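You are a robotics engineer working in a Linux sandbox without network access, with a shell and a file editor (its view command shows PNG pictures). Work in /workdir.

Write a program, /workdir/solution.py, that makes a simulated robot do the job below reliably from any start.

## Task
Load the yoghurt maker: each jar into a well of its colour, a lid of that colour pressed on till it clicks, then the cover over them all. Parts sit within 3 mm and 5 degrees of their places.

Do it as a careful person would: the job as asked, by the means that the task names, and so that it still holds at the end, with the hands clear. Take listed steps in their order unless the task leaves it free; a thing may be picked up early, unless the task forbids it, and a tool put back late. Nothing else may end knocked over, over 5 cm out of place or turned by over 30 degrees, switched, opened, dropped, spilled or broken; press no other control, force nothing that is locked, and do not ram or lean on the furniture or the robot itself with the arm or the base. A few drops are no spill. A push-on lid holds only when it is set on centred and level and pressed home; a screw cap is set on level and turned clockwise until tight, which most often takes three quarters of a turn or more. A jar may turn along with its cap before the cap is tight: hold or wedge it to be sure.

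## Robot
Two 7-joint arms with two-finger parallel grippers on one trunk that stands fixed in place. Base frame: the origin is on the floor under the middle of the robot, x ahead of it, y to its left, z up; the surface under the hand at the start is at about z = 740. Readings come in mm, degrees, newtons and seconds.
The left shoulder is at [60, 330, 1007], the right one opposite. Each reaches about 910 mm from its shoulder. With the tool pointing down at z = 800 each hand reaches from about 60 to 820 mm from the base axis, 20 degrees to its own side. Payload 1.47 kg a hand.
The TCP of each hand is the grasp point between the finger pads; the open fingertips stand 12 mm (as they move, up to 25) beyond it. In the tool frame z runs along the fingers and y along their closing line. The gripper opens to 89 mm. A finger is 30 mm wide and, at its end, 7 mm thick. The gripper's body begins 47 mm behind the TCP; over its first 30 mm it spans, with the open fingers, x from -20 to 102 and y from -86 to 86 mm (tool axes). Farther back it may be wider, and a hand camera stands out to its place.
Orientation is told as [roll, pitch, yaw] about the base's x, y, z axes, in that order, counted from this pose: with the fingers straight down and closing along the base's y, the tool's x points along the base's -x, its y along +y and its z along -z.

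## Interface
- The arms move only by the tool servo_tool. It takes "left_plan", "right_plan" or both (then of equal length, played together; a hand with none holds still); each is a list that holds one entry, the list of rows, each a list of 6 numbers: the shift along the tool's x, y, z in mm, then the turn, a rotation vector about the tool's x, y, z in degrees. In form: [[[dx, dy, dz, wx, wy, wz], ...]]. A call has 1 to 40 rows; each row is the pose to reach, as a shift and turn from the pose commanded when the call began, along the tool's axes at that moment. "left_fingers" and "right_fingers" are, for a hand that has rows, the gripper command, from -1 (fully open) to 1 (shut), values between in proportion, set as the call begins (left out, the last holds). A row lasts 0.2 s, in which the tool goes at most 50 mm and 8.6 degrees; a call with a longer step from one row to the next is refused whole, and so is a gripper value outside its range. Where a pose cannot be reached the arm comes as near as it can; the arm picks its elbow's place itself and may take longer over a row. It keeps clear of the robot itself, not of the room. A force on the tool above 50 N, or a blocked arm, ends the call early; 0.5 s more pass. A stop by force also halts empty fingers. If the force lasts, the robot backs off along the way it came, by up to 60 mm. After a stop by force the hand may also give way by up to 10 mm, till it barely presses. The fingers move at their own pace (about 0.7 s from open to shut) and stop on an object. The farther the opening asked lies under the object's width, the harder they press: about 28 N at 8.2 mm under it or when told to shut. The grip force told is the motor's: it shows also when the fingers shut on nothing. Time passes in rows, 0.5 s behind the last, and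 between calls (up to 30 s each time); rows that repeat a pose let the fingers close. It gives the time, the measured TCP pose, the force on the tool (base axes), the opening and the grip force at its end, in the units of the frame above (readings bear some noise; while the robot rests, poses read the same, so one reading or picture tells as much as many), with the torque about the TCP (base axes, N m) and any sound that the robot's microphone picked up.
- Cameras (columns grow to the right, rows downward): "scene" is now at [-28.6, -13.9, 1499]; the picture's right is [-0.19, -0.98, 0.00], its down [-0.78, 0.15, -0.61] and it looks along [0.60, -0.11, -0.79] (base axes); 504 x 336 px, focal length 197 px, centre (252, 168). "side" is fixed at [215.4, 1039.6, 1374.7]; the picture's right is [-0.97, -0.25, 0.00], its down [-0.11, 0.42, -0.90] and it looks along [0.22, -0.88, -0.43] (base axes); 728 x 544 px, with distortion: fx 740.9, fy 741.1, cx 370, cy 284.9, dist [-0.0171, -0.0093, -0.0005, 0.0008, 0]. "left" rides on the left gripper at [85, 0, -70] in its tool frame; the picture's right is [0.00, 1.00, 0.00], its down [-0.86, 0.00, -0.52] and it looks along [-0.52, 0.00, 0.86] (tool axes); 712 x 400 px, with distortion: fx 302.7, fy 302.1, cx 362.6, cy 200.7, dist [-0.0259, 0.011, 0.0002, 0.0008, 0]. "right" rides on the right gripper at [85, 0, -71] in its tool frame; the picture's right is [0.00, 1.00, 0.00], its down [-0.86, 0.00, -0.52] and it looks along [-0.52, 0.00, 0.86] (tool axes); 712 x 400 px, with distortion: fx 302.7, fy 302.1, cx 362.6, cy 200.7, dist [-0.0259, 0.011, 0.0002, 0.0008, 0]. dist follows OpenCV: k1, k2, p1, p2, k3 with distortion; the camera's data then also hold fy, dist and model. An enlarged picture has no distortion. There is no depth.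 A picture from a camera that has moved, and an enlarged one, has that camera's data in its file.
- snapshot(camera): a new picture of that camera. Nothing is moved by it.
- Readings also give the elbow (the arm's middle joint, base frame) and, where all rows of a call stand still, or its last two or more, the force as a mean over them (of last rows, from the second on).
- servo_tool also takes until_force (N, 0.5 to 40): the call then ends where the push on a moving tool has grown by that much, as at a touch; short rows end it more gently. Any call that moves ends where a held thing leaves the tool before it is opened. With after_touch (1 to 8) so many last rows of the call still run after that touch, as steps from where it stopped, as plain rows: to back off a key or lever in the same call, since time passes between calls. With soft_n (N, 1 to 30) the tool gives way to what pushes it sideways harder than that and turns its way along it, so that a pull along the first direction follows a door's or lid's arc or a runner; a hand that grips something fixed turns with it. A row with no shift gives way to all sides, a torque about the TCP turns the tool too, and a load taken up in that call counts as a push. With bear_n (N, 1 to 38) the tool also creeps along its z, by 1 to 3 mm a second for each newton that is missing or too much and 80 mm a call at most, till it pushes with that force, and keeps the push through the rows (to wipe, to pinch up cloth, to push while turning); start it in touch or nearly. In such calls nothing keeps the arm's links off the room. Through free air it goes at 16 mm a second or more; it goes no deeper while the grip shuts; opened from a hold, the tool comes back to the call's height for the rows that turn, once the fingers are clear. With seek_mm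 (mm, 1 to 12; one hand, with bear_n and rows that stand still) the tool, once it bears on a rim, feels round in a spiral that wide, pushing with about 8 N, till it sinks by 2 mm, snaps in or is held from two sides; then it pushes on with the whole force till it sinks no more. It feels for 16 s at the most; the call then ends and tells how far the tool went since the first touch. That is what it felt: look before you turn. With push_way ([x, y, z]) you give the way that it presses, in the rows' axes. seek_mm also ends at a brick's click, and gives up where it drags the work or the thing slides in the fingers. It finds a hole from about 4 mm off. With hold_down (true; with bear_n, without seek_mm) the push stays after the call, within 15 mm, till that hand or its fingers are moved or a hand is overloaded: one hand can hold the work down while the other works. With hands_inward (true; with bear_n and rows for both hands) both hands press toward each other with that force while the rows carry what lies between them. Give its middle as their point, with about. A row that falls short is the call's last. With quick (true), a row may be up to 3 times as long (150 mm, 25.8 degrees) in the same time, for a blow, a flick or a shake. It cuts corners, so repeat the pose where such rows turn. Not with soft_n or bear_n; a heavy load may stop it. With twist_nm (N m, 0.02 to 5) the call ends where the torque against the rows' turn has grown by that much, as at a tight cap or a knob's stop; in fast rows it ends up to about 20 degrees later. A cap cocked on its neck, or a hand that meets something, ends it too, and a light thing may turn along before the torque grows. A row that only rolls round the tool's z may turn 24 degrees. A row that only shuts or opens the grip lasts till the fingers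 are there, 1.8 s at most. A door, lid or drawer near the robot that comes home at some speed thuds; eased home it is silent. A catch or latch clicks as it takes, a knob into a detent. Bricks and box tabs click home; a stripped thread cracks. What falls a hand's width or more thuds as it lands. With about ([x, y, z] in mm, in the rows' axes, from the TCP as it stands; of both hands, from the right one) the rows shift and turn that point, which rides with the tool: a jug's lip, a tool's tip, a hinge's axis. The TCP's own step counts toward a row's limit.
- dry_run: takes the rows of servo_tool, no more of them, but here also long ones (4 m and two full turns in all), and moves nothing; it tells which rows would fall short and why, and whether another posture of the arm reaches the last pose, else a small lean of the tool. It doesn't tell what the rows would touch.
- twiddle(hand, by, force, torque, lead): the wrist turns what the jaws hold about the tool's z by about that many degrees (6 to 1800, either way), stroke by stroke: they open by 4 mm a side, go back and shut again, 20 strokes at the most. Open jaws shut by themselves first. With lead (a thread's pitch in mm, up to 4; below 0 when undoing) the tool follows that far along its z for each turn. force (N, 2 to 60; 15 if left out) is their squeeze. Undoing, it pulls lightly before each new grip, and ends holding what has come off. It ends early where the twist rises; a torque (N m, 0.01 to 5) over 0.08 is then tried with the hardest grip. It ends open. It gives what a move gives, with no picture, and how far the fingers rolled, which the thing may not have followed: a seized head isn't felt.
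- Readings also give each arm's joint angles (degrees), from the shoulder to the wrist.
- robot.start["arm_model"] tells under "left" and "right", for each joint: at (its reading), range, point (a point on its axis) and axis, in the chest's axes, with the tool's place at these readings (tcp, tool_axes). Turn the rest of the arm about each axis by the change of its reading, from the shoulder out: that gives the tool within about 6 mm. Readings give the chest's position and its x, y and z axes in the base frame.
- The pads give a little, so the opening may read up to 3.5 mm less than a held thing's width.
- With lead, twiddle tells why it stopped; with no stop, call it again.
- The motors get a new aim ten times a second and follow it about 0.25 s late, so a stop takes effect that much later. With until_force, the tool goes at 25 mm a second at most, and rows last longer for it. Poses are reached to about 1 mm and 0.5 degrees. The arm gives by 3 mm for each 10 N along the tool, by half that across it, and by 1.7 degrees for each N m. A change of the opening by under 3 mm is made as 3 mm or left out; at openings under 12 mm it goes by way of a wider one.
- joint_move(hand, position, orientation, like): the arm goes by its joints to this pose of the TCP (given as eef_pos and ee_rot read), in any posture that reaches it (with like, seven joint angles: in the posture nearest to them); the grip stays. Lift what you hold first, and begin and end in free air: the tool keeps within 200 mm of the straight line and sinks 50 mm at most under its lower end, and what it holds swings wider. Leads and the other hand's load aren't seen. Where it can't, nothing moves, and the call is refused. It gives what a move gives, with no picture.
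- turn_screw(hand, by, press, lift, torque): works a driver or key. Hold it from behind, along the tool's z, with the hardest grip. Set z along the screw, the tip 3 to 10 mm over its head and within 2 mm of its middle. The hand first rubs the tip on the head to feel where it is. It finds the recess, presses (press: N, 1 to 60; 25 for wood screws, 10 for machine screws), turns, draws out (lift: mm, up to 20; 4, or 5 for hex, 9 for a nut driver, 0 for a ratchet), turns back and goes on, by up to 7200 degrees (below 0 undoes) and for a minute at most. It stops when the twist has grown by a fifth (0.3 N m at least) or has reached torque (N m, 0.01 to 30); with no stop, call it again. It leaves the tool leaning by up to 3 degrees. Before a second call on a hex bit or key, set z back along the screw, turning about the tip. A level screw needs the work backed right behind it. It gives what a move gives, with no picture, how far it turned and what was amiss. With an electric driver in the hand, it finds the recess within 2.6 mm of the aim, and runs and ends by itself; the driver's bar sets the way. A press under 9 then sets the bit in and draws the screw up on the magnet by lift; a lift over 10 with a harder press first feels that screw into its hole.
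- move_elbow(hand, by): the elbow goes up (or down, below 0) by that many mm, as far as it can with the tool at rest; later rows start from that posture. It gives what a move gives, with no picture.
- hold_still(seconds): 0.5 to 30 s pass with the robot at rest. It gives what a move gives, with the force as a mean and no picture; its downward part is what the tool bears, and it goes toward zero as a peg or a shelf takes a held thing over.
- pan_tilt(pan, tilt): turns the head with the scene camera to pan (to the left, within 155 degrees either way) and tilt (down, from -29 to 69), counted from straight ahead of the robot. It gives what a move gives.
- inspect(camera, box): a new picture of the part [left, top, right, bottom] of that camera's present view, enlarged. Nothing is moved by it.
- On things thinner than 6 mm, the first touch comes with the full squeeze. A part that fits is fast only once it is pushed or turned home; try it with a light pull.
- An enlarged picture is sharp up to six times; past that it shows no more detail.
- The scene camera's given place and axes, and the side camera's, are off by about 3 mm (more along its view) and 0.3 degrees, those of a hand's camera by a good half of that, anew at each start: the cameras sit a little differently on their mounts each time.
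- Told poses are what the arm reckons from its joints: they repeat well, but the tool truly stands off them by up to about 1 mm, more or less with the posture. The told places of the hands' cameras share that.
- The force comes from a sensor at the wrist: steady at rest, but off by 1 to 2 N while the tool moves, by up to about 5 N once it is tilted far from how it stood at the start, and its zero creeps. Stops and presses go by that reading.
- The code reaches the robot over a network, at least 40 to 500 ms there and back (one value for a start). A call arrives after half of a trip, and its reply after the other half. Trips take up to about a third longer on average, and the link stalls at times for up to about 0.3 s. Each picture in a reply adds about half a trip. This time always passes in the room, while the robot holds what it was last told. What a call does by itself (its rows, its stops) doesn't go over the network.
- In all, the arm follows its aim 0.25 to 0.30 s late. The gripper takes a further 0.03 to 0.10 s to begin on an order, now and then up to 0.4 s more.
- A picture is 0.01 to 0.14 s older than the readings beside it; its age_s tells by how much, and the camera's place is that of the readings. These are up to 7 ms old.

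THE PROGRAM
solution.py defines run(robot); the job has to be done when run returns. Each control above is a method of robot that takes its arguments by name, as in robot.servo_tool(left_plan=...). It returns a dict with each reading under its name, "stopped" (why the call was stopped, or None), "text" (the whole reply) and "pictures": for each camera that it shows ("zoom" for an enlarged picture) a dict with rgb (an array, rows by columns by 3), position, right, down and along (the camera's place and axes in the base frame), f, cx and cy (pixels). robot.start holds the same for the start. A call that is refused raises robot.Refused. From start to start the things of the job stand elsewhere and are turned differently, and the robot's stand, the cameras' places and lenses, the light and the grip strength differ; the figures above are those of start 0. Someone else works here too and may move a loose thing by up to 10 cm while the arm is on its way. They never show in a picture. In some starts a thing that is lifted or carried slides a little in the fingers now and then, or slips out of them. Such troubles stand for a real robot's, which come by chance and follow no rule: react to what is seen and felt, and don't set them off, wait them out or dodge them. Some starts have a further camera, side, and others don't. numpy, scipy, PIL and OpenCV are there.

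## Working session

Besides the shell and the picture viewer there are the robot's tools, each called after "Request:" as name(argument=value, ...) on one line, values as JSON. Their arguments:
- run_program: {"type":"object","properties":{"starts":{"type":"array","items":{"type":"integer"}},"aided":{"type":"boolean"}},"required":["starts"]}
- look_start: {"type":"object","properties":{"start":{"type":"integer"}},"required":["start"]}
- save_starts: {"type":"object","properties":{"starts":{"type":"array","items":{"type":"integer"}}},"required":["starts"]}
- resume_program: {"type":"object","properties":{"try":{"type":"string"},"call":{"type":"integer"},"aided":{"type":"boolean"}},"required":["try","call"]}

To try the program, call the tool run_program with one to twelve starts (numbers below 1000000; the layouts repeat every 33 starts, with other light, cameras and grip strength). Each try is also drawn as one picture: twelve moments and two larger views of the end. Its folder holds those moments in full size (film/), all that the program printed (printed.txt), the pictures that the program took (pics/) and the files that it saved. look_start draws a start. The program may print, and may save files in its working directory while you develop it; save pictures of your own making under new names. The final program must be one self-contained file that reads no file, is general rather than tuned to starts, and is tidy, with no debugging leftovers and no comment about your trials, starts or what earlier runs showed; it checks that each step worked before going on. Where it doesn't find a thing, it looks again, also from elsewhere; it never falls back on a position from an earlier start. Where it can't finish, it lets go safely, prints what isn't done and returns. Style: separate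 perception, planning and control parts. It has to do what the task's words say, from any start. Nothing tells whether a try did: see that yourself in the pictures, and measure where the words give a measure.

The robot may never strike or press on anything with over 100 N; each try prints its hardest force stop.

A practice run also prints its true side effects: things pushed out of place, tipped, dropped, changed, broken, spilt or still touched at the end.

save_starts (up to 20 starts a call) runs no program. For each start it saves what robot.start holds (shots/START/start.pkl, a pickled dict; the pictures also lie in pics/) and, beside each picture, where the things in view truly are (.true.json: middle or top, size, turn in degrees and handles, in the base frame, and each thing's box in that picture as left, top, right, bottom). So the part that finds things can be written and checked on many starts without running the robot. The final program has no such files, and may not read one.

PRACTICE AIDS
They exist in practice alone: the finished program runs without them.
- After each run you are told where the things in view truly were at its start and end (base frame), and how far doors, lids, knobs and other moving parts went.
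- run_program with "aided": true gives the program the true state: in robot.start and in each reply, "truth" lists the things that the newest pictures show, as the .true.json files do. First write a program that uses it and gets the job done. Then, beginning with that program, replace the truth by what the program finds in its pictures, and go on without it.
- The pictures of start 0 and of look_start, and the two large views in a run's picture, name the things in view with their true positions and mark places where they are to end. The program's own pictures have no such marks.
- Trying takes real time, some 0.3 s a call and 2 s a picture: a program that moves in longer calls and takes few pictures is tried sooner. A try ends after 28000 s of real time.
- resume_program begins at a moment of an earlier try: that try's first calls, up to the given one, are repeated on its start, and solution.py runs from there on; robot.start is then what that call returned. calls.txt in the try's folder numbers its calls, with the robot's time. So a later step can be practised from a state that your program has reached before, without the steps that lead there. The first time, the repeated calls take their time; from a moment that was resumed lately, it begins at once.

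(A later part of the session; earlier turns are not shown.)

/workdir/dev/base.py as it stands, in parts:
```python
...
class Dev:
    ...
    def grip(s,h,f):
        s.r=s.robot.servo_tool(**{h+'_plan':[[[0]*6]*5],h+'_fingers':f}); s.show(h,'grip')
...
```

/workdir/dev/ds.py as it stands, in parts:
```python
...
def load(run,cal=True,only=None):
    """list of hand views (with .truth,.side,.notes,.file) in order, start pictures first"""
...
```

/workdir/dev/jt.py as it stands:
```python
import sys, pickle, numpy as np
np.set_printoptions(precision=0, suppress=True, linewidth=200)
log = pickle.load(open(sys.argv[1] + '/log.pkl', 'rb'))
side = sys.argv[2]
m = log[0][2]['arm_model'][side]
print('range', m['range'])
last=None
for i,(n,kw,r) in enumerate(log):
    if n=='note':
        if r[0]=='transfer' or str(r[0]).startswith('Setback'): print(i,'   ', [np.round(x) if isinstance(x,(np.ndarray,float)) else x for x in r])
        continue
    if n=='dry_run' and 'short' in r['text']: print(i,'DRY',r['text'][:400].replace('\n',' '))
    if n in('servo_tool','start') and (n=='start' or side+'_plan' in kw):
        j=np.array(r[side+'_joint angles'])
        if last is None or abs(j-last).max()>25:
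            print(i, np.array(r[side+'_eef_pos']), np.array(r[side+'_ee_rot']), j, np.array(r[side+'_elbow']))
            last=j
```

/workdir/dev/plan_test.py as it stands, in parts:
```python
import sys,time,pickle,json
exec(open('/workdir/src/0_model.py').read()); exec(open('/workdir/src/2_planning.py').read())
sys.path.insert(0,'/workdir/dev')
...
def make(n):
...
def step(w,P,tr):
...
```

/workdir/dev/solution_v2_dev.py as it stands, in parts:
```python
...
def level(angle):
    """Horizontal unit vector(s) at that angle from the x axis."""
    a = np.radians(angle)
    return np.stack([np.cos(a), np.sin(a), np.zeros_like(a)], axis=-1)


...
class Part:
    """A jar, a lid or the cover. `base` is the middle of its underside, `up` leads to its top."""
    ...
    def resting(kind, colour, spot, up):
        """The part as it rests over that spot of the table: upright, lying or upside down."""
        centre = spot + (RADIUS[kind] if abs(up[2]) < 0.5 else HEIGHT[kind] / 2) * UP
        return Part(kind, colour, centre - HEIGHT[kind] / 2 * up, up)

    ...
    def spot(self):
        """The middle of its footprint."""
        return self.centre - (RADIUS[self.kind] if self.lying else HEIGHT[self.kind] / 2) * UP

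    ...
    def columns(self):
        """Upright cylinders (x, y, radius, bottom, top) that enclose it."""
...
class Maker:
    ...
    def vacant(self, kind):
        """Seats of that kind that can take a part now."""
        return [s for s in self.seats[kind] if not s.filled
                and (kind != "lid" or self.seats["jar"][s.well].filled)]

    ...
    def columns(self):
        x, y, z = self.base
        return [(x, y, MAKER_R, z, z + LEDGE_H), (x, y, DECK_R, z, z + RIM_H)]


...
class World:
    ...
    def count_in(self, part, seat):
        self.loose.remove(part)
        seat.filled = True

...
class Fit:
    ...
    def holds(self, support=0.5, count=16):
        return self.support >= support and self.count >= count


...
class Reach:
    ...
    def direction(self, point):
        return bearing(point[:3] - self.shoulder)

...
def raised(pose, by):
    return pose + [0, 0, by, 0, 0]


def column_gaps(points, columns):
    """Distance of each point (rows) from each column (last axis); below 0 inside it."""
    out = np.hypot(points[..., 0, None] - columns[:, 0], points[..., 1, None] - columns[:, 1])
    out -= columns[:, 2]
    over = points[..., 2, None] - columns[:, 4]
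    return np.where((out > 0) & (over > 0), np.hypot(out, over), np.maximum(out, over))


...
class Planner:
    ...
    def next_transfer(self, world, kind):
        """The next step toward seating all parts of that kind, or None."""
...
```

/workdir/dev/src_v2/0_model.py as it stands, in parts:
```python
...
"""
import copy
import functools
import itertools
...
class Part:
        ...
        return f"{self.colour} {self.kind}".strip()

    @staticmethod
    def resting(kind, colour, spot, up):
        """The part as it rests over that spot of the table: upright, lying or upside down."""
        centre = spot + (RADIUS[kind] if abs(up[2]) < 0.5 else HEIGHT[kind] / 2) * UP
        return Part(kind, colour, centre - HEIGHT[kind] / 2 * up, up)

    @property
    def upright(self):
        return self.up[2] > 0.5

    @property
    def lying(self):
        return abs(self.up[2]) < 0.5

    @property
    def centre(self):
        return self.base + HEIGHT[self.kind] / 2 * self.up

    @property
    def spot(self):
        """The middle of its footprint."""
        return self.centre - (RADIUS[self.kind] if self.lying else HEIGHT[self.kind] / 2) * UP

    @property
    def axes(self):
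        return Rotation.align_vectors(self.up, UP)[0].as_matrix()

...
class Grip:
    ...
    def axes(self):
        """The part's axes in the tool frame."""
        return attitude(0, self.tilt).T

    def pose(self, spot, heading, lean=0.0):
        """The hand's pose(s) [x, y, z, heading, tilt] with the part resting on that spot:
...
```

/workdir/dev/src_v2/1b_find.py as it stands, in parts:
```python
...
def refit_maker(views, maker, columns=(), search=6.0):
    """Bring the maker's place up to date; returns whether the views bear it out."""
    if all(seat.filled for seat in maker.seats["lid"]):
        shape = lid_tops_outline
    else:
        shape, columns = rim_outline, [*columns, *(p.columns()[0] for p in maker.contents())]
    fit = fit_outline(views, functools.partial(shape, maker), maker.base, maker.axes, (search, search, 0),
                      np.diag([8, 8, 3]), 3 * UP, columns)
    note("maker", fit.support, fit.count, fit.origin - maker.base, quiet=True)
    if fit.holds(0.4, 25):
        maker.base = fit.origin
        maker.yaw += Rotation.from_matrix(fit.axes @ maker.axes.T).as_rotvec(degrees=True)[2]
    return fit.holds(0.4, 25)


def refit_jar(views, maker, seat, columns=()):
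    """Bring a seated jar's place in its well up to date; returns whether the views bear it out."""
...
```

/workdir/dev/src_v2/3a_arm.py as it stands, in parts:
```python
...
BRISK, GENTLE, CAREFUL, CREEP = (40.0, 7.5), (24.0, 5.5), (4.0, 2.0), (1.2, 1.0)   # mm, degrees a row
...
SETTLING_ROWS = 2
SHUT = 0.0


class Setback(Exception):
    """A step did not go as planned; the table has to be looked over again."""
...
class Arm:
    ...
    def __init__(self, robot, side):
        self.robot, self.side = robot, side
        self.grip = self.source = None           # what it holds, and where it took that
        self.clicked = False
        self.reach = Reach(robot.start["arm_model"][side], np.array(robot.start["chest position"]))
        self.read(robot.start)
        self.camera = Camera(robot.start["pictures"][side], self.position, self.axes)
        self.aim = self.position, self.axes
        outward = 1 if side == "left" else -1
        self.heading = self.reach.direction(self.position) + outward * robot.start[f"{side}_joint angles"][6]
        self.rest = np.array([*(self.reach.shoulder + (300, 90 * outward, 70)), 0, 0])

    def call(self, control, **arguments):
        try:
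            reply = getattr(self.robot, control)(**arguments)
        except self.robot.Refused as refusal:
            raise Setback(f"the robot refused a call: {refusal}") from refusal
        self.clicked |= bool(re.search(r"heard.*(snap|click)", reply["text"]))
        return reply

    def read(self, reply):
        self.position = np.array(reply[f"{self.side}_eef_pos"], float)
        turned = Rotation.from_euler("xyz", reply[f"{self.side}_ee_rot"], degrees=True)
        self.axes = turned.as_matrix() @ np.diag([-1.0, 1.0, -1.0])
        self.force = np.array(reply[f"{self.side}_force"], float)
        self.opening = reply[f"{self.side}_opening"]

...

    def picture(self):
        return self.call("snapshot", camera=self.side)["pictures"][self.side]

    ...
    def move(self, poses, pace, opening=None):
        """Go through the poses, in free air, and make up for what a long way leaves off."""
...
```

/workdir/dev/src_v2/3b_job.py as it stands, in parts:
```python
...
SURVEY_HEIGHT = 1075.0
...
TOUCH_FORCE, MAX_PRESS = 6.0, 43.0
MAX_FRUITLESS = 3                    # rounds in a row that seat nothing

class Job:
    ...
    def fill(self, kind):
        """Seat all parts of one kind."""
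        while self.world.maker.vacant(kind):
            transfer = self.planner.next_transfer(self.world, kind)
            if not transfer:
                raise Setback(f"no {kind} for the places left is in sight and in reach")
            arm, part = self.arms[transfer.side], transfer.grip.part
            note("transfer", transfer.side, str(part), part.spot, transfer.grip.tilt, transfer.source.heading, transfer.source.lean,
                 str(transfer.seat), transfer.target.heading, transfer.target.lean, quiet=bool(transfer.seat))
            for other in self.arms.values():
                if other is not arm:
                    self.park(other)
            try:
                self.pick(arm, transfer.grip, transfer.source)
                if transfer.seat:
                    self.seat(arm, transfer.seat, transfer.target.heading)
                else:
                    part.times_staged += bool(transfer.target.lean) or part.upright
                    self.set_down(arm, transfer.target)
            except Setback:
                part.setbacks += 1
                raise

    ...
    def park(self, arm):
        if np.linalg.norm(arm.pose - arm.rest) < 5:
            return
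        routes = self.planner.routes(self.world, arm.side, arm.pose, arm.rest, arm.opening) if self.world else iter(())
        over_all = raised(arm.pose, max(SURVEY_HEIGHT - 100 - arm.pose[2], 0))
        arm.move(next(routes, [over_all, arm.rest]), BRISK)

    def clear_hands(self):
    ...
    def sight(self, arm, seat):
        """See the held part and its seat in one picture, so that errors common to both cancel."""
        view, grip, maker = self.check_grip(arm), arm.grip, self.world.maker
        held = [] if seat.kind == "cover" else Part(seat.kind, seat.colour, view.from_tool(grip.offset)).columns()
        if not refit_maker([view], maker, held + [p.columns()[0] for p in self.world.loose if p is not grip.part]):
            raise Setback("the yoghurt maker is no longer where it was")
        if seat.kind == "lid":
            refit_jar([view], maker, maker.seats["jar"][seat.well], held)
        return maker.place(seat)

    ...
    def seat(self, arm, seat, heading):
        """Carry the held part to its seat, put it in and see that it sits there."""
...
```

```bash
cd /workdir && python3 - <<'EOF'
import pickle, numpy as np
np.set_printoptions(precision=0, suppress=True, linewidth=250)
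for n in range(33):
    s=pickle.load(open(f'shots/{n}/start.pkl','rb'))
    print(n, np.array(s['left_joint angles']), np.array(s['right_joint angles']), np.array(s['right_eef_pos']))
EOF
python3 dev/jt.py runs/017_start53 right | head -12 | cut -c1-200
```

```text
0 [  40.  -13.  -14.  115.   -3.   78. -152.] [  59.  -26.  -21.  120.   -9.   84. -140.] [ 364. -146. 1088.]
1 [  38.  -20.  -16.  126.   -6.   73. -155.] [  62.  -21.  -22.  118.   -8.   82. -138.] [ 374. -117. 1079.]
2 [  62.  -26.  -23.  121.  -10.   84. -138.] [  67.  -25.  -51.  121.  -20.   76. -156.] [ 461. -284. 1028.]
3 [  27.   -7.    2.  110.    0.   77. -151.] [-59. -16.  42. 113.  11.  79. 160.] [ 473. -404. 1064.]
4 [  38.  -22.  -16.  122.   -6.   79. -156.] [  56.  -11.  -26.  112.   -5.   79. -149.] [ 442. -136. 1064.]
5 [  66.  -17.  -36.  115.  -10.   79. -147.] [  78.  -36.  -47.  127.  -26.   81. -138.] [ 408. -220. 1030.]
6 [  39.  -15.  -14.  126.   -4.   68. -154.] [  82.  -29.  -47.  117.  -21.   84. -139.] [ 422. -191. 1072.]
7 [  61.  -21.  -21.  115.   -8.   84. -139.] [  78.  -36.  -44.  121.  -24.   87. -139.] [ 405. -223. 1073.]
8 [  50.  -16.  -12.  111.   -3.   84. -141.] [  77.  -29.  -65.  122.  -27.   73. -156.] [ 482. -324.  994.]
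9 [  39.  -17.  -14.  118.   -4.   78. -154.] [  78.  -36.  -45.  123.  -25.   84. -139.] [ 407. -220. 1055.]
10 [  40.  -14.  -13.  114.   -3.   80. -153.] [-73. -28.  59. 116.  24.  80. 158.] [ 478. -335. 1042.]
11 [  22.   -3.    4.  107.    0.   76. -154.] [  62.  -32.  -44.  122.  -22.   83. -155.] [ 432. -302. 1056.]
12 [ 102.  -32.  -73.  117.  -32.   76. -140.] [ -60.   37.   85.   96.  -38.   82. -150.] [ 586. -287. 1006.]
13 [  62.  -32.  -34.  120.  -17.   87. -147.] [  60.  -23.  -22.  119.   -8.   83. -139.] [ 369. -130. 1084.]
14 [  80.  -49.  -44.  125.  -32.   94. -134.] [  37.   -7.   -8.  114.   -1.   73. -150.] [ 448. -117. 1030.]
15 [  19.    1.    8.  109.   -0.   70. -153.] [  70.  -30.  -55.  125.  -25.   75. -154.] [ 456. -300. 1007.]
16 [  75.  -34.  -57.  127.  -29.   75. -149.] [  60.  -11.  -31.  120.   -6.   70. -148.] [ 441. -138. 1011.]
17 [-30. -15.  -1. 118.   0.  78. 150.] [  66.  -37.  -52.  127.  -28.   79. -153.] [ 434. -324. 1018.]
18 [  53.  -32.  -18.  122.  -10.   88. -142.] [  82.  -26.  -49.  120.  -20.   79. -140.] [ 427. -178. 1042.]
19 [  79.  -28.  -56.  126.  -24.   72. -146.] [  84.  -17.  -52.  123.  -15.   69. -142.] [ 439. -146.  996.]
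20 [  40.  -14.  -14.  117.   -4.   77. -153.] [  80.  -34.  -44.  115.  -23.   91. -139.] [ 409. -217. 1101.]
21 [  76.  -19.  -53.  118.  -16.   74. -152.] [  83.  -28.  -48.  115.  -20.   85. -139.] [ 425. -185. 1078.]
22 [  92.  -28.  -67.  118.  -26.   75. -145.] [  80.  -32.  -47.  120.  -23.   84. -139.] [ 417. -202. 1061.]
23 [  40.  -10.  -13.  124.   -3.   66. -152.] [  80.  -32.  -49.  127.  -24.   77. -138.] [ 416. -204. 1018.]
24 [  92.  -28.  -68.  120.  -27.   73. -145.] [  56.  -11.  -27.  118.   -5.   71. -149.] [ 443. -136. 1020.]
25 [  75.  -45.  -42.  127.  -28.   90. -138.] [  36.   -7.   -7.  112.   -1.   75. -150.] [ 449. -114. 1044.]
26 [  50.  -17.  -12.  115.   -3.   82. -141.] [  76.  -41.  -43.  125.  -26.   88. -139.] [ 394. -244. 1063.]
27 [  66.  -28.  -50.  124.  -22.   76. -154.] [  28.   -5.    1.  119.    0.   67. -151.] [ 449. -111.  993.]
28 [  47.  -13.   -7.  112.   -2.   81. -140.] [  95.  -41.  -55.  110.  -33.   95. -136.] [ 440. -238. 1097.]
29 [  40.  -14.  -14.  120.   -4.   74. -153.] [  80.  -32.  -45.  118.  -22.   86. -139.] [ 414. -206. 1077.]
30 [  38.  -21.  -16.  127.   -6.   73. -155.] [  79.  -33.  -48.  127.  -25.   78. -138.] [ 414. -207. 1022.]
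31 [  41.   -8.  -12.  121.   -2.   66. -150.] [  76.  -41.  -42.  122.  -26.   91. -139.] [ 391. -248. 1084.]
32 [  80.  -18.  -49.  124.  -15.   69. -143.] [  83.  -28.  -49.  120.  -22.   80. -139.] [ 425. -184. 1046.]
range [[-175.0, 175.0], [-116.0, 118.0], [-175.0, 175.0], [-3.0, 181.0], [-175.0, 175.0], [-95.0, 178.0], [-175.0, 175.0]]
0 [ 556. -287. 1014.] [0. 0. 0.] [ -70.   28.   89.  103.  -29.   78. -154.] [ 158. -441. 1265.]
3 [ 430. -372. 1055.] [   0.   -0. -115.] [-130.   31.  136.  122.  -22.   82.  -51.] [  10. -445. 1277.]
4 [ 360. -420. 1076.] [  0.   0. 180.] [-146.   42.  146.  127.  -22.   90.    8.] [ -59. -447. 1253.]
18 [ 620. -450. 1075.] [   0.   40. -180.] [-122.   19.  112.  123.  -19.   26.   -0.] [  61. -421. 1290.]
22 [ 620. -190. 1075.] [   0.   40. -180.] [-122.    7.  139.  121.  -32.   29.   39.] [  91. -346. 1303.]
24 [ 519. -190. 1075.] [   0.   20. -180.] [-122.   17.  147.  120.  -21.   58.   32.] [  60. -384. 1300.]
26 [ 520. -430. 1075.] [   0.   20. -180.] [-131.   30.  128.  122.  -26.   59.    7.] [  14. -446. 1277.]
28 [ 360. -420. 1077.] [ -0.   0. 180.] [-142.   44.  144.  127.  -24.   91.   10.] [ -56. -462. 1247.]
30     ['transfer', 'right', 'blue jar', array([552., 204., 740.]), np.float64(25.0), np.float64(47.0), np.float64(0.0), 'blue jar of well 0', np.float64(17.0), np.float64(0.0)]
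32 [549. 200. 842.] [   0.   25. -133.] [-112.  -45.  155.   86.   32.   29.  -20.] [ 173. -115. 1180.]
45 [ 799. -106.  858.] [  -0.   25. -163.] [-144.  -57.  147.   66.   39.   42.  -19.] [ 294. -194. 1131.]
```

```bash
cd /workdir && cat dev/slip.py && python3 dev/slip.py runs/016* runs/017* 2>&1 | cut -c1-260 | tail -40; ls runs
```

```text
import pickle,sys,numpy as np
for run in sys.argv[1:]:
    L=pickle.load(open(run+'/log.pkl','rb'))
    for i,l in enumerate(L):
        if l[0]=='note' and 'slipped' in l[2][0]:
            print(run,l[2][0]); kind='lid' if 'lid' in l[2][0] else 'jar' if 'jar' in l[2][0] else 'cover'
            j=i-1
            while L[j][0]!='servo_tool': j-=1
            s='left' if 'left_plan' in L[j][1] else 'right'
            k=j
            while not(L[k][0]=='servo_tool' and L[k][1].get(s+'_fingers')==1): k-=1
            p=np.array(L[k][2][s+'_eef_pos'])
            T=[t for t in L[k][2]['truth'] if t['name'].endswith(kind)]
            t0=min(T,key=lambda t:np.linalg.norm(np.array(t['centre'])-p)); others=[t['centre'] for t in T if t is not t0]
            for m in range(k,min(i+6,len(L))):
                if L[m][0]=='note': continue
                r=L[m][2]; T=[t for t in r.get('truth',[]) if t['name']==t0['name'] and all(np.linalg.norm(np.subtract(t['centre'],o))>3 for o in others)]
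                if L[m][0]=='servo_tool' or m>i: print('  ',r.get('time_s'),r.get(s+'_eef_pos'),r.get(s+'_opening'),r.get(s+'_grip_force'),[(t['centre'],t['tilt'],t['yaw']) for t in T],[x for x in r['text'].splitlines() if x.startswith('heard') or x.startswith('stopped')])
runs/016_start46 Setback: the yellow jar slipped out of the fingers
   260.9 [666.7, 169.0, 792.3] 52.0 27.5 [([670.0, 171.0, 772.0], 0, -115.0)] []
   263.4 [666.1, 168.9, 902.8] 0.0 16.2 [([706.0, 180.0, 772.0], 0, -113.0)] ['stopped in row 6 (right hand): the held thing left the tool; the commanded pose is now the measured one']
   268.7 [360.0, -419.8, 1077.4] 0.0 16.8 [([706.0, 180.0, 772.0], 0, -113.0)] []
   271.3 [360.1, -419.8, 1077.3] 0.0 16.9 [([706.0, 180.0, 772.0], 0, -113.0)] []
   None None None None [([706.0, 180.0, 772.0], 0, -113.0)] []
   273.2 [360.0, -419.8, 1077.2] 0.0 16.4 [([706.0, 180.0, 772.0], 0, -113.0)] []
   None None None None [([706.0, 180.0, 772.0], 0, -113.0)] []
runs/017_start4 Setback: the red jar slipped out of the fingers
   110.6 [380.7, 169.1, 791.7] 51.7 27.9 [([381.0, 170.0, 772.0], 0, -47.0)] []
   113.0 [380.8, 168.6, 872.3] 0.0 17.0 [([378.0, 176.0, 772.0], 0, -45.0)] ['stopped in row 5 (right hand): the held thing left the tool; the commanded pose is now the measured one']
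   118.0 [359.8, -420.4, 1076.8] 0.0 18.2 [([378.0, 176.0, 772.0], 0, -45.0)] []
   120.8 [359.8, -420.1, 1076.7] 0.0 18.1 [([378.0, 176.0, 772.0], 0, -45.0)] []
   None None None None [([378.0, 176.0, 772.0], 0, -45.0)] []
   122.9 [359.9, -419.9, 1076.7] 0.0 17.9 [([378.0, 176.0, 772.0], 0, -45.0)] []
   None None None None [([378.0, 176.0, 772.0], 0, -45.0)] []
runs/017_start50 Setback: the red jar slipped out of the fingers
   210.8 [560.5, 115.8, 792.8] 51.1 27.9 [([560.0, 116.0, 772.0], 0, -91.0)] []
   213.6 [560.5, 116.6, 880.7] 18.4 2.9 [([423.0, 88.0, 769.0], 93, -87.0)] ['stopped in row 6 (right hand): the held thing left the tool; the commanded pose is now the measured one']
   218.7 [359.8, -420.1, 1076.6] 0.0 18.6 [([416.0, 149.0, 766.0], 90, 93.0)] []
   221.5 [360.0, -419.9, 1076.6] 0.0 18.2 [([416.0, 149.0, 766.0], 90, 93.0)] []
   None None None None [([416.0, 149.0, 766.0], 90, 93.0)] []
   223.7 [360.0, -419.9, 1076.6] 0.0 18.5 [([416.0, 149.0, 766.0], 90, 93.0)] []
   None None None None [([416.0, 149.0, 766.0], 90, 93.0)] []
003_start5
004_start0
005_start0
006_start0
007_start0
008_start13
008_start2
009_start104
009_start106
009_start111
009_start112
009_start116
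009_start119
009_start120
009_start129
009_start131
009_start99
010_start99
011_start99
012_start99
013_start1
013_start2
013_start3
013_start4
014_start1
015_start1
015_start99
016_start3
016_start46
016_start65
017_start4
017_start40
017_start45
017_start50
017_start51
017_start53
017_start54
017_start63
018_start50
```

```bash
cd /workdir && cat > dev/right_test.py <<'EOF'
import sys
sys.path.insert(0,'/workdir/dev')
from plan_test import *
rng=np.random.default_rng(int(sys.argv[1]))
for n in map(int,sys.argv[2:]):
  out=[]
  for k in range(3):
    w,P=make(n); jars=[p for p in w.loose if p.kind=='jar']; rng.shuffle(jars); gone=rng.integers(0,7)
    for p in jars[1:1+gone]: w.count_in(p,[s for s in w.maker.vacant('jar') if s.colour==p.colour][0])
    p=jars[0]; a=rng.uniform(0,360); d=level(rng.uniform(0,360)); far=rng.uniform(20,150)
    q=None
    for s in np.arange(0,far,3):      # rolls till it meets something
        t=Part.resting('jar',p.colour,p.spot+s*d,level(a))
        ends=np.array([t.spot+e*level(a) for e in (-10,0,10)])
        ok=column_gaps(ends,w.columns(without=[p])).min()>28
        if ok: q=t
        elif q: break
    if not q: continue
    p.base,p.up=q.base,q.up; g=column_gaps(q.spot,w.columns(without=[p])).min(); out.append(f'[{p.spot[0]:.0f},{p.spot[1]:.0f} a{a:.0f} g{g:.0f} n{7-gone}]')
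    while p.lying:
        tr=P.next_transfer(w,'jar')
        if tr is None: out.append('STUCK'); break
        s=step(w,P,tr); out.append(s if tr.grip.part is p else 'o')
  print(n,' '.join(out),flush=True)
EOF
(python3 dev/right_test.py 1 $(seq 0 16) > dev/a.txt &  python3 dev/right_test.py 2 $(seq 17 32) > dev/b.txt; wait); cat dev/a.txt dev/b.txt; cat dev/a.txt dev/b.txt | grep -o STUCK | wc -l;  cat dev/a.txt dev/b.txt | grep -o '\[' | wc -l
```

```text
Still running in the background as job /tmp/bash_jobs.1000/b963481d279e (pid 4841).
```

```bash
cat /tmp/bash_jobs.1000/b963481d279e/stdout /tmp/bash_jobs.1000/b963481d279e/stderr | cut -c1-260
```

```text
0 [607,74 a298 g91 n1] r-25(-62,45)>S [495,-20 a119 g39 n4] r-25(119,-15)>S [576,49 a94 g83 n1] l-25(94,-30)>S
1 [791,212 a100 g132 n5] o o o o STUCK [571,232 a221 g58 n4] l-25(-139,-30)>S [637,401 a213 g215 n2] o STUCK
2 [777,-109 a53 g41 n2] o o STUCK [590,-21 a316 g38 n3] l5(-44,-30)>L l-25(-30,0)>S [753,89 a101 g73 n5] l15(-79,0)>L l65(0,-30)>S
3 [704,-105 a174 g71 n6] r5(-6,15)>L r65(15,75)>S [596,-3 a298 g39 n4] o o r-25(-62,30)>S [579,-53 a23 g71 n2] r-25(23,30)>S
4 [563,96 a143 g68 n6] l0(-37,-60)>L r-25(120,-0)>S [541,58 a155 g35 n4] o o o STUCK [602,268 a71 g78 n4] l-5(-109,-15)>L l65(-15,-15)>S
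5 [788,36 a251 g115 n1] STUCK [632,231 a262 g115 n2] r65(82,105)>S [623,148 a113 g39 n6] o o o o l65(-67,-15)>S
6 [890,34 a215 g126 n3] o o o STUCK [835,290 a77 g119 n4] o o o STUCK [866,71 a54 g128 n2] o STUCK
7 [558,320 a141 g206 n3] l65(-39,-30)>S [640,118 a250 g39 n3] l-25(-110,-30)>S [617,203 a273 g103 n1] l-25(-87,-15)>S
8 [539,309 a350 g170 n6] l15(-10,-90)>L l-25(-90,-30)>S [475,253 a6 g124 n1] l-25(6,-30)>S [637,71 a131 g107 n2] l65(-49,-30)>S
9 [673,101 a80 g101 n2] l-25(80,-15)>S [548,105 a264 g30 n1] l0(-96,-15)>L l-25(-15,-15)>S [809,125 a194 g177 n1] l65(14,-15)>S
10 [679,73 a57 g65 n4] l-25(57,-30)>S [743,77 a63 g75 n7] r25(63,0)>L r-25(0,-0)>S [579,69 a304 g39 n5] o o o l-25(-56,-15)>S
11 [574,-26 a216 g30 n7] o o o o o o l-25(-144,-30)>S [808,110 a218 g139 n4] o o o STUCK [581,128 a7 g40 n5] l0(7,-30)>L l-25(-30,-15)>S
12 [785,158 a8 g73 n7] o l15(8,-120)>L l-25(-120,0)>S [633,10 a122 g39 n7] l0(-58,0)>L l65(-0,-90)>S [675,258 a41 g40 n7] o l-15(-139,0)>L l65(-0,-90)>S
13 [690,220 a330 g112 n1] l0(-30,-30)>L l-25(-30,-30)>S [801,287 a341 g39 n3] o STUCK [617,199 a180 g37 n4] l60(-0,-30)>S
14 [437,229 a202 g30 n4] l0(22,-15)>L l65(-15,-15)>S [745,195 a24 g62 n6] l15(24,-15)>L l-25(-15,-30)>S [641,197 a132 g37 n7] l60(-48,-30)>S
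15 [613,-50 a207 g47 n4] o o o STUCK [822,9 a46 g137 n2] o STUCK [577,-2 a178 g40 n1] l65(-2,-30)>S
16 [390,213 a329 g100 n6] l-25(-31,-15)>S [459,197 a13 g62 n2] l-25(13,-15)>S [765,330 a239 g259 n1] l-25(-121,-15)>S
17 [698,10 a216 g34 n4] o o o r60(36,30)>S [550,54 a54 g37 n4] r0(54,30)>L r-25(30,30)>S [691,-27 a67 g39 n5] r20(67,30)>L r-25(30,30)>S
18 [496,89 a333 g39 n5] l-25(-27,-15)>S [685,52 a306 g34 n4] o o o o STUCK [583,55 a158 g35 n1] STUCK
19 [707,319 a188 g114 n5] o o o o STUCK [466,290 a301 g33 n1] l-25(-59,-15)>S [540,347 a62 g118 n6] l25(62,-15)>L l-25(-15,-30)>S
20 [734,241 a162 g36 n5] o l65(-18,-75)>S [617,215 a222 g39 n7] l0(42,-90)>L l65(-90,90)>S [951,-14 a107 g130 n7] o o o o o o STUCK
21 [881,170 a40 g205 n2] o STUCK [745,33 a188 g55 n5] o o o o STUCK [690,150 a103 g36 n6] l65(-77,-75)>S
22 [711,52 a23 g113 n2] o STUCK [547,32 a19 g32 n6] o o o o r0(19,30)>L r-25(30,45)>S [533,125 a139 g39 n3] l10(-41,-90)>L r-25(90,30)>S
23 [741,80 a351 g35 n4] o o l10(-9,-30)>L l-25(-30,-30)>S [814,52 a257 g41 n4] o o o STUCK [778,46 a74 g148 n2] r45(74,75)>L r-25(75,45)>S
24 [556,212 a231 g31 n3] l0(51,-15)>L l65(-15,-15)>S [502,172 a321 g34 n5] l-25(-39,-15)>S [619,180 a350 g42 n7] o o o o o o l-25(-10,-30)>S
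25 [639,197 a186 g45 n7] o o o o l65(6,-15)>S [631,359 a70 g71 n2] l10(70,-15)>L l-25(-15,-15)>S [748,198 a327 g29 n3] l0(-33,-15)>L l-25(-15,-0)>S
26 [719,101 a252 g39 n7] r30(72,-15)>L r65(-15,90)>S [552,82 a69 g76 n4] l-25(69,-60)>S [577,46 a124 g37 n6] r0(-56,-15)>L r65(-15,-30)>S
27 [614,231 a55 g35 n7] o o o l-25(55,-30)>S [683,267 a88 g112 n1] l0(-92,-15)>L l65(-15,-15)>S [626,322 a32 g67 n5] l20(32,-15)>L l-25(-15,-30)>S
28 [610,69 a237 g151 n1] l-25(-123,-30)>S [680,113 a93 g39 n6] l0(-87,-30)>L l65(-30,-45)>S [662,291 a151 g168 n6] o o o o o STUCK
29 [597,58 a65 g82 n2] l-25(65,-30)>S [696,-2 a116 g35 n7] o o o o o o STUCK [586,144 a93 g109 n4] l65(-87,-15)>S
30 [798,81 a160 g66 n7] l20(-20,-15)>L r65(-15,15)>S [624,96 a38 g37 n5] l-25(38,-45)>S [534,334 a137 g159 n3] l65(-43,-15)>S
31 [316,5 a112 g123 n4] l65(-68,-45)>S [459,13 a280 g39 n6] l-25(-80,-45)>S [727,-37 a132 g107 n5] r-25(132,30)>S
32 [569,-46 a305 g61 n4] r-25(-55,30)>S [591,-39 a33 g58 n2] l-25(33,-30)>S [671,178 a19 g76 n2] l10(19,-15)>L l-25(-15,-30)>S
22
99
```

```bash
cd /workdir && python3 - <<'EOF'
import re
def sub(f, a, b):
    s=open(f).read(); assert s.count(a)==1, (f, a, s.count(a)); open(f,'w').write(s.replace(a,b))
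sub('src/3a_arm.py', '''SHUT = 0.0
''', '''SHUT = 0.0
HOME_POSTURE = [0.0, -30.0, 0.0, 130.0, 0.0, 85.0, 0.0]    # elbow up, every joint far from its ends
MAX_SHOULDER_TURN = 60.0             # from that posture, before the arm counts as wound up
''')
sub('src/3a_arm.py', '''        self.heading = self.reach.direction(self.position) + outward * robot.start[f"{side}_joint angles"][6]
''', '''        self.heading = self.reach.direction(self.position) + outward * self.joints[6]
''')
sub('src/3a_arm.py', '''        turned = Rotation.from_euler("xyz", reply[f"{self.side}_ee_rot"], degrees=True)
        self.axes = turned.as_matrix() @ np.diag([-1.0, 1.0, -1.0])
''', '''        self.angles, self.joints = reply[f"{self.side}_ee_rot"], reply[f"{self.side}_joint angles"]
        self.axes = Rotation.from_euler("xyz", self.angles, degrees=True).as_matrix() @ np.diag([-1.0, 1.0, -1.0])
''')
sub('src/3a_arm.py', '''    def picture(self):
''', '''    @property
    def wound_up(self):
        return abs(self.joints[0]) > MAX_SHOULDER_TURN

    def unwind(self):
        """Take up the home posture at the present pose, if the robot finds a way to it."""
        with contextlib.suppress(Setback):
            self.read(self.call("joint_move", hand=self.side, position=self.position.tolist(),
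                                orientation=list(self.angles), like=HOME_POSTURE))
            self.aim = self.position, self.axes

    def picture(self):
''')
sub('src/0_model.py', 'import copy\n', 'import contextlib\nimport copy\n')
sub('src/3b_job.py', '''                if other is not arm:
                    self.park(other)''', '''                if other is not arm or other.wound_up:
                    self.park(other)''')
sub('src/3b_job.py', '''        if np.linalg.norm(arm.pose - arm.rest) < 5:
            return
        routes = self.planner.routes(self.world, arm.side, arm.pose, arm.rest, arm.opening) if self.world else iter(())
        over_all = raised(arm.pose, max(SURVEY_HEIGHT - 100 - arm.pose[2], 0))
        arm.move(next(routes, [over_all, arm.rest]), BRISK)
''', '''        """Take the empty hand to its place of rest, high up and out of the other's way."""
        if np.linalg.norm(arm.pose - arm.rest) > 5:
            routes = self.planner.routes(self.world, arm.side, arm.pose, arm.rest, arm.opening) if self.world else []
            over_all = raised(arm.pose, max(SURVEY_HEIGHT - 100 - arm.pose[2], 0))
            arm.move(next(iter(routes), [over_all, arm.rest]), BRISK)
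            if arm.wound_up:
                arm.unwind()
''')
sub('src/3b_job.py', '''        if not refit_maker([view], maker, held + [p.columns()[0] for p in self.world.loose if p is not grip.part]):
            raise Setback("the yoghurt maker is no longer where it was")
        if seat.kind == "lid":
            refit_jar([view], maker, maker.seats["jar"][seat.well], held)
''', '''        seen = refit_maker([view], maker, held + [p.columns()[0] for p in self.world.loose if p is not grip.part])
        if seat.kind == "lid":
            seen |= refit_jar([view], maker, maker.seats["jar"][seat.well], held)
        if not seen:
            raise Setback("the yoghurt maker is no longer where it was")
''')
sub('src/1b_find.py', '''    if fit.holds(0.4, 25):
        maker.base = fit.origin
        maker.yaw += Rotation.from_matrix(fit.axes @ maker.axes.T).as_rotvec(degrees=True)[2]
    return fit.holds(0.4, 25)
''', '''    seen = fit.holds(0.4, 25) or fit.holds(0.8, 14)
    if seen:
        maker.base = fit.origin
        maker.yaw += Rotation.from_matrix(fit.axes @ maker.axes.T).as_rotvec(degrees=True)[2]
    return seen
''')
sub('src/3b_job.py', 'MAX_FRUITLESS = 3 ', 'MAX_FRUITLESS = 5 ')
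EOF
sh dev/build.sh
```

```text
1736 solution.py
```

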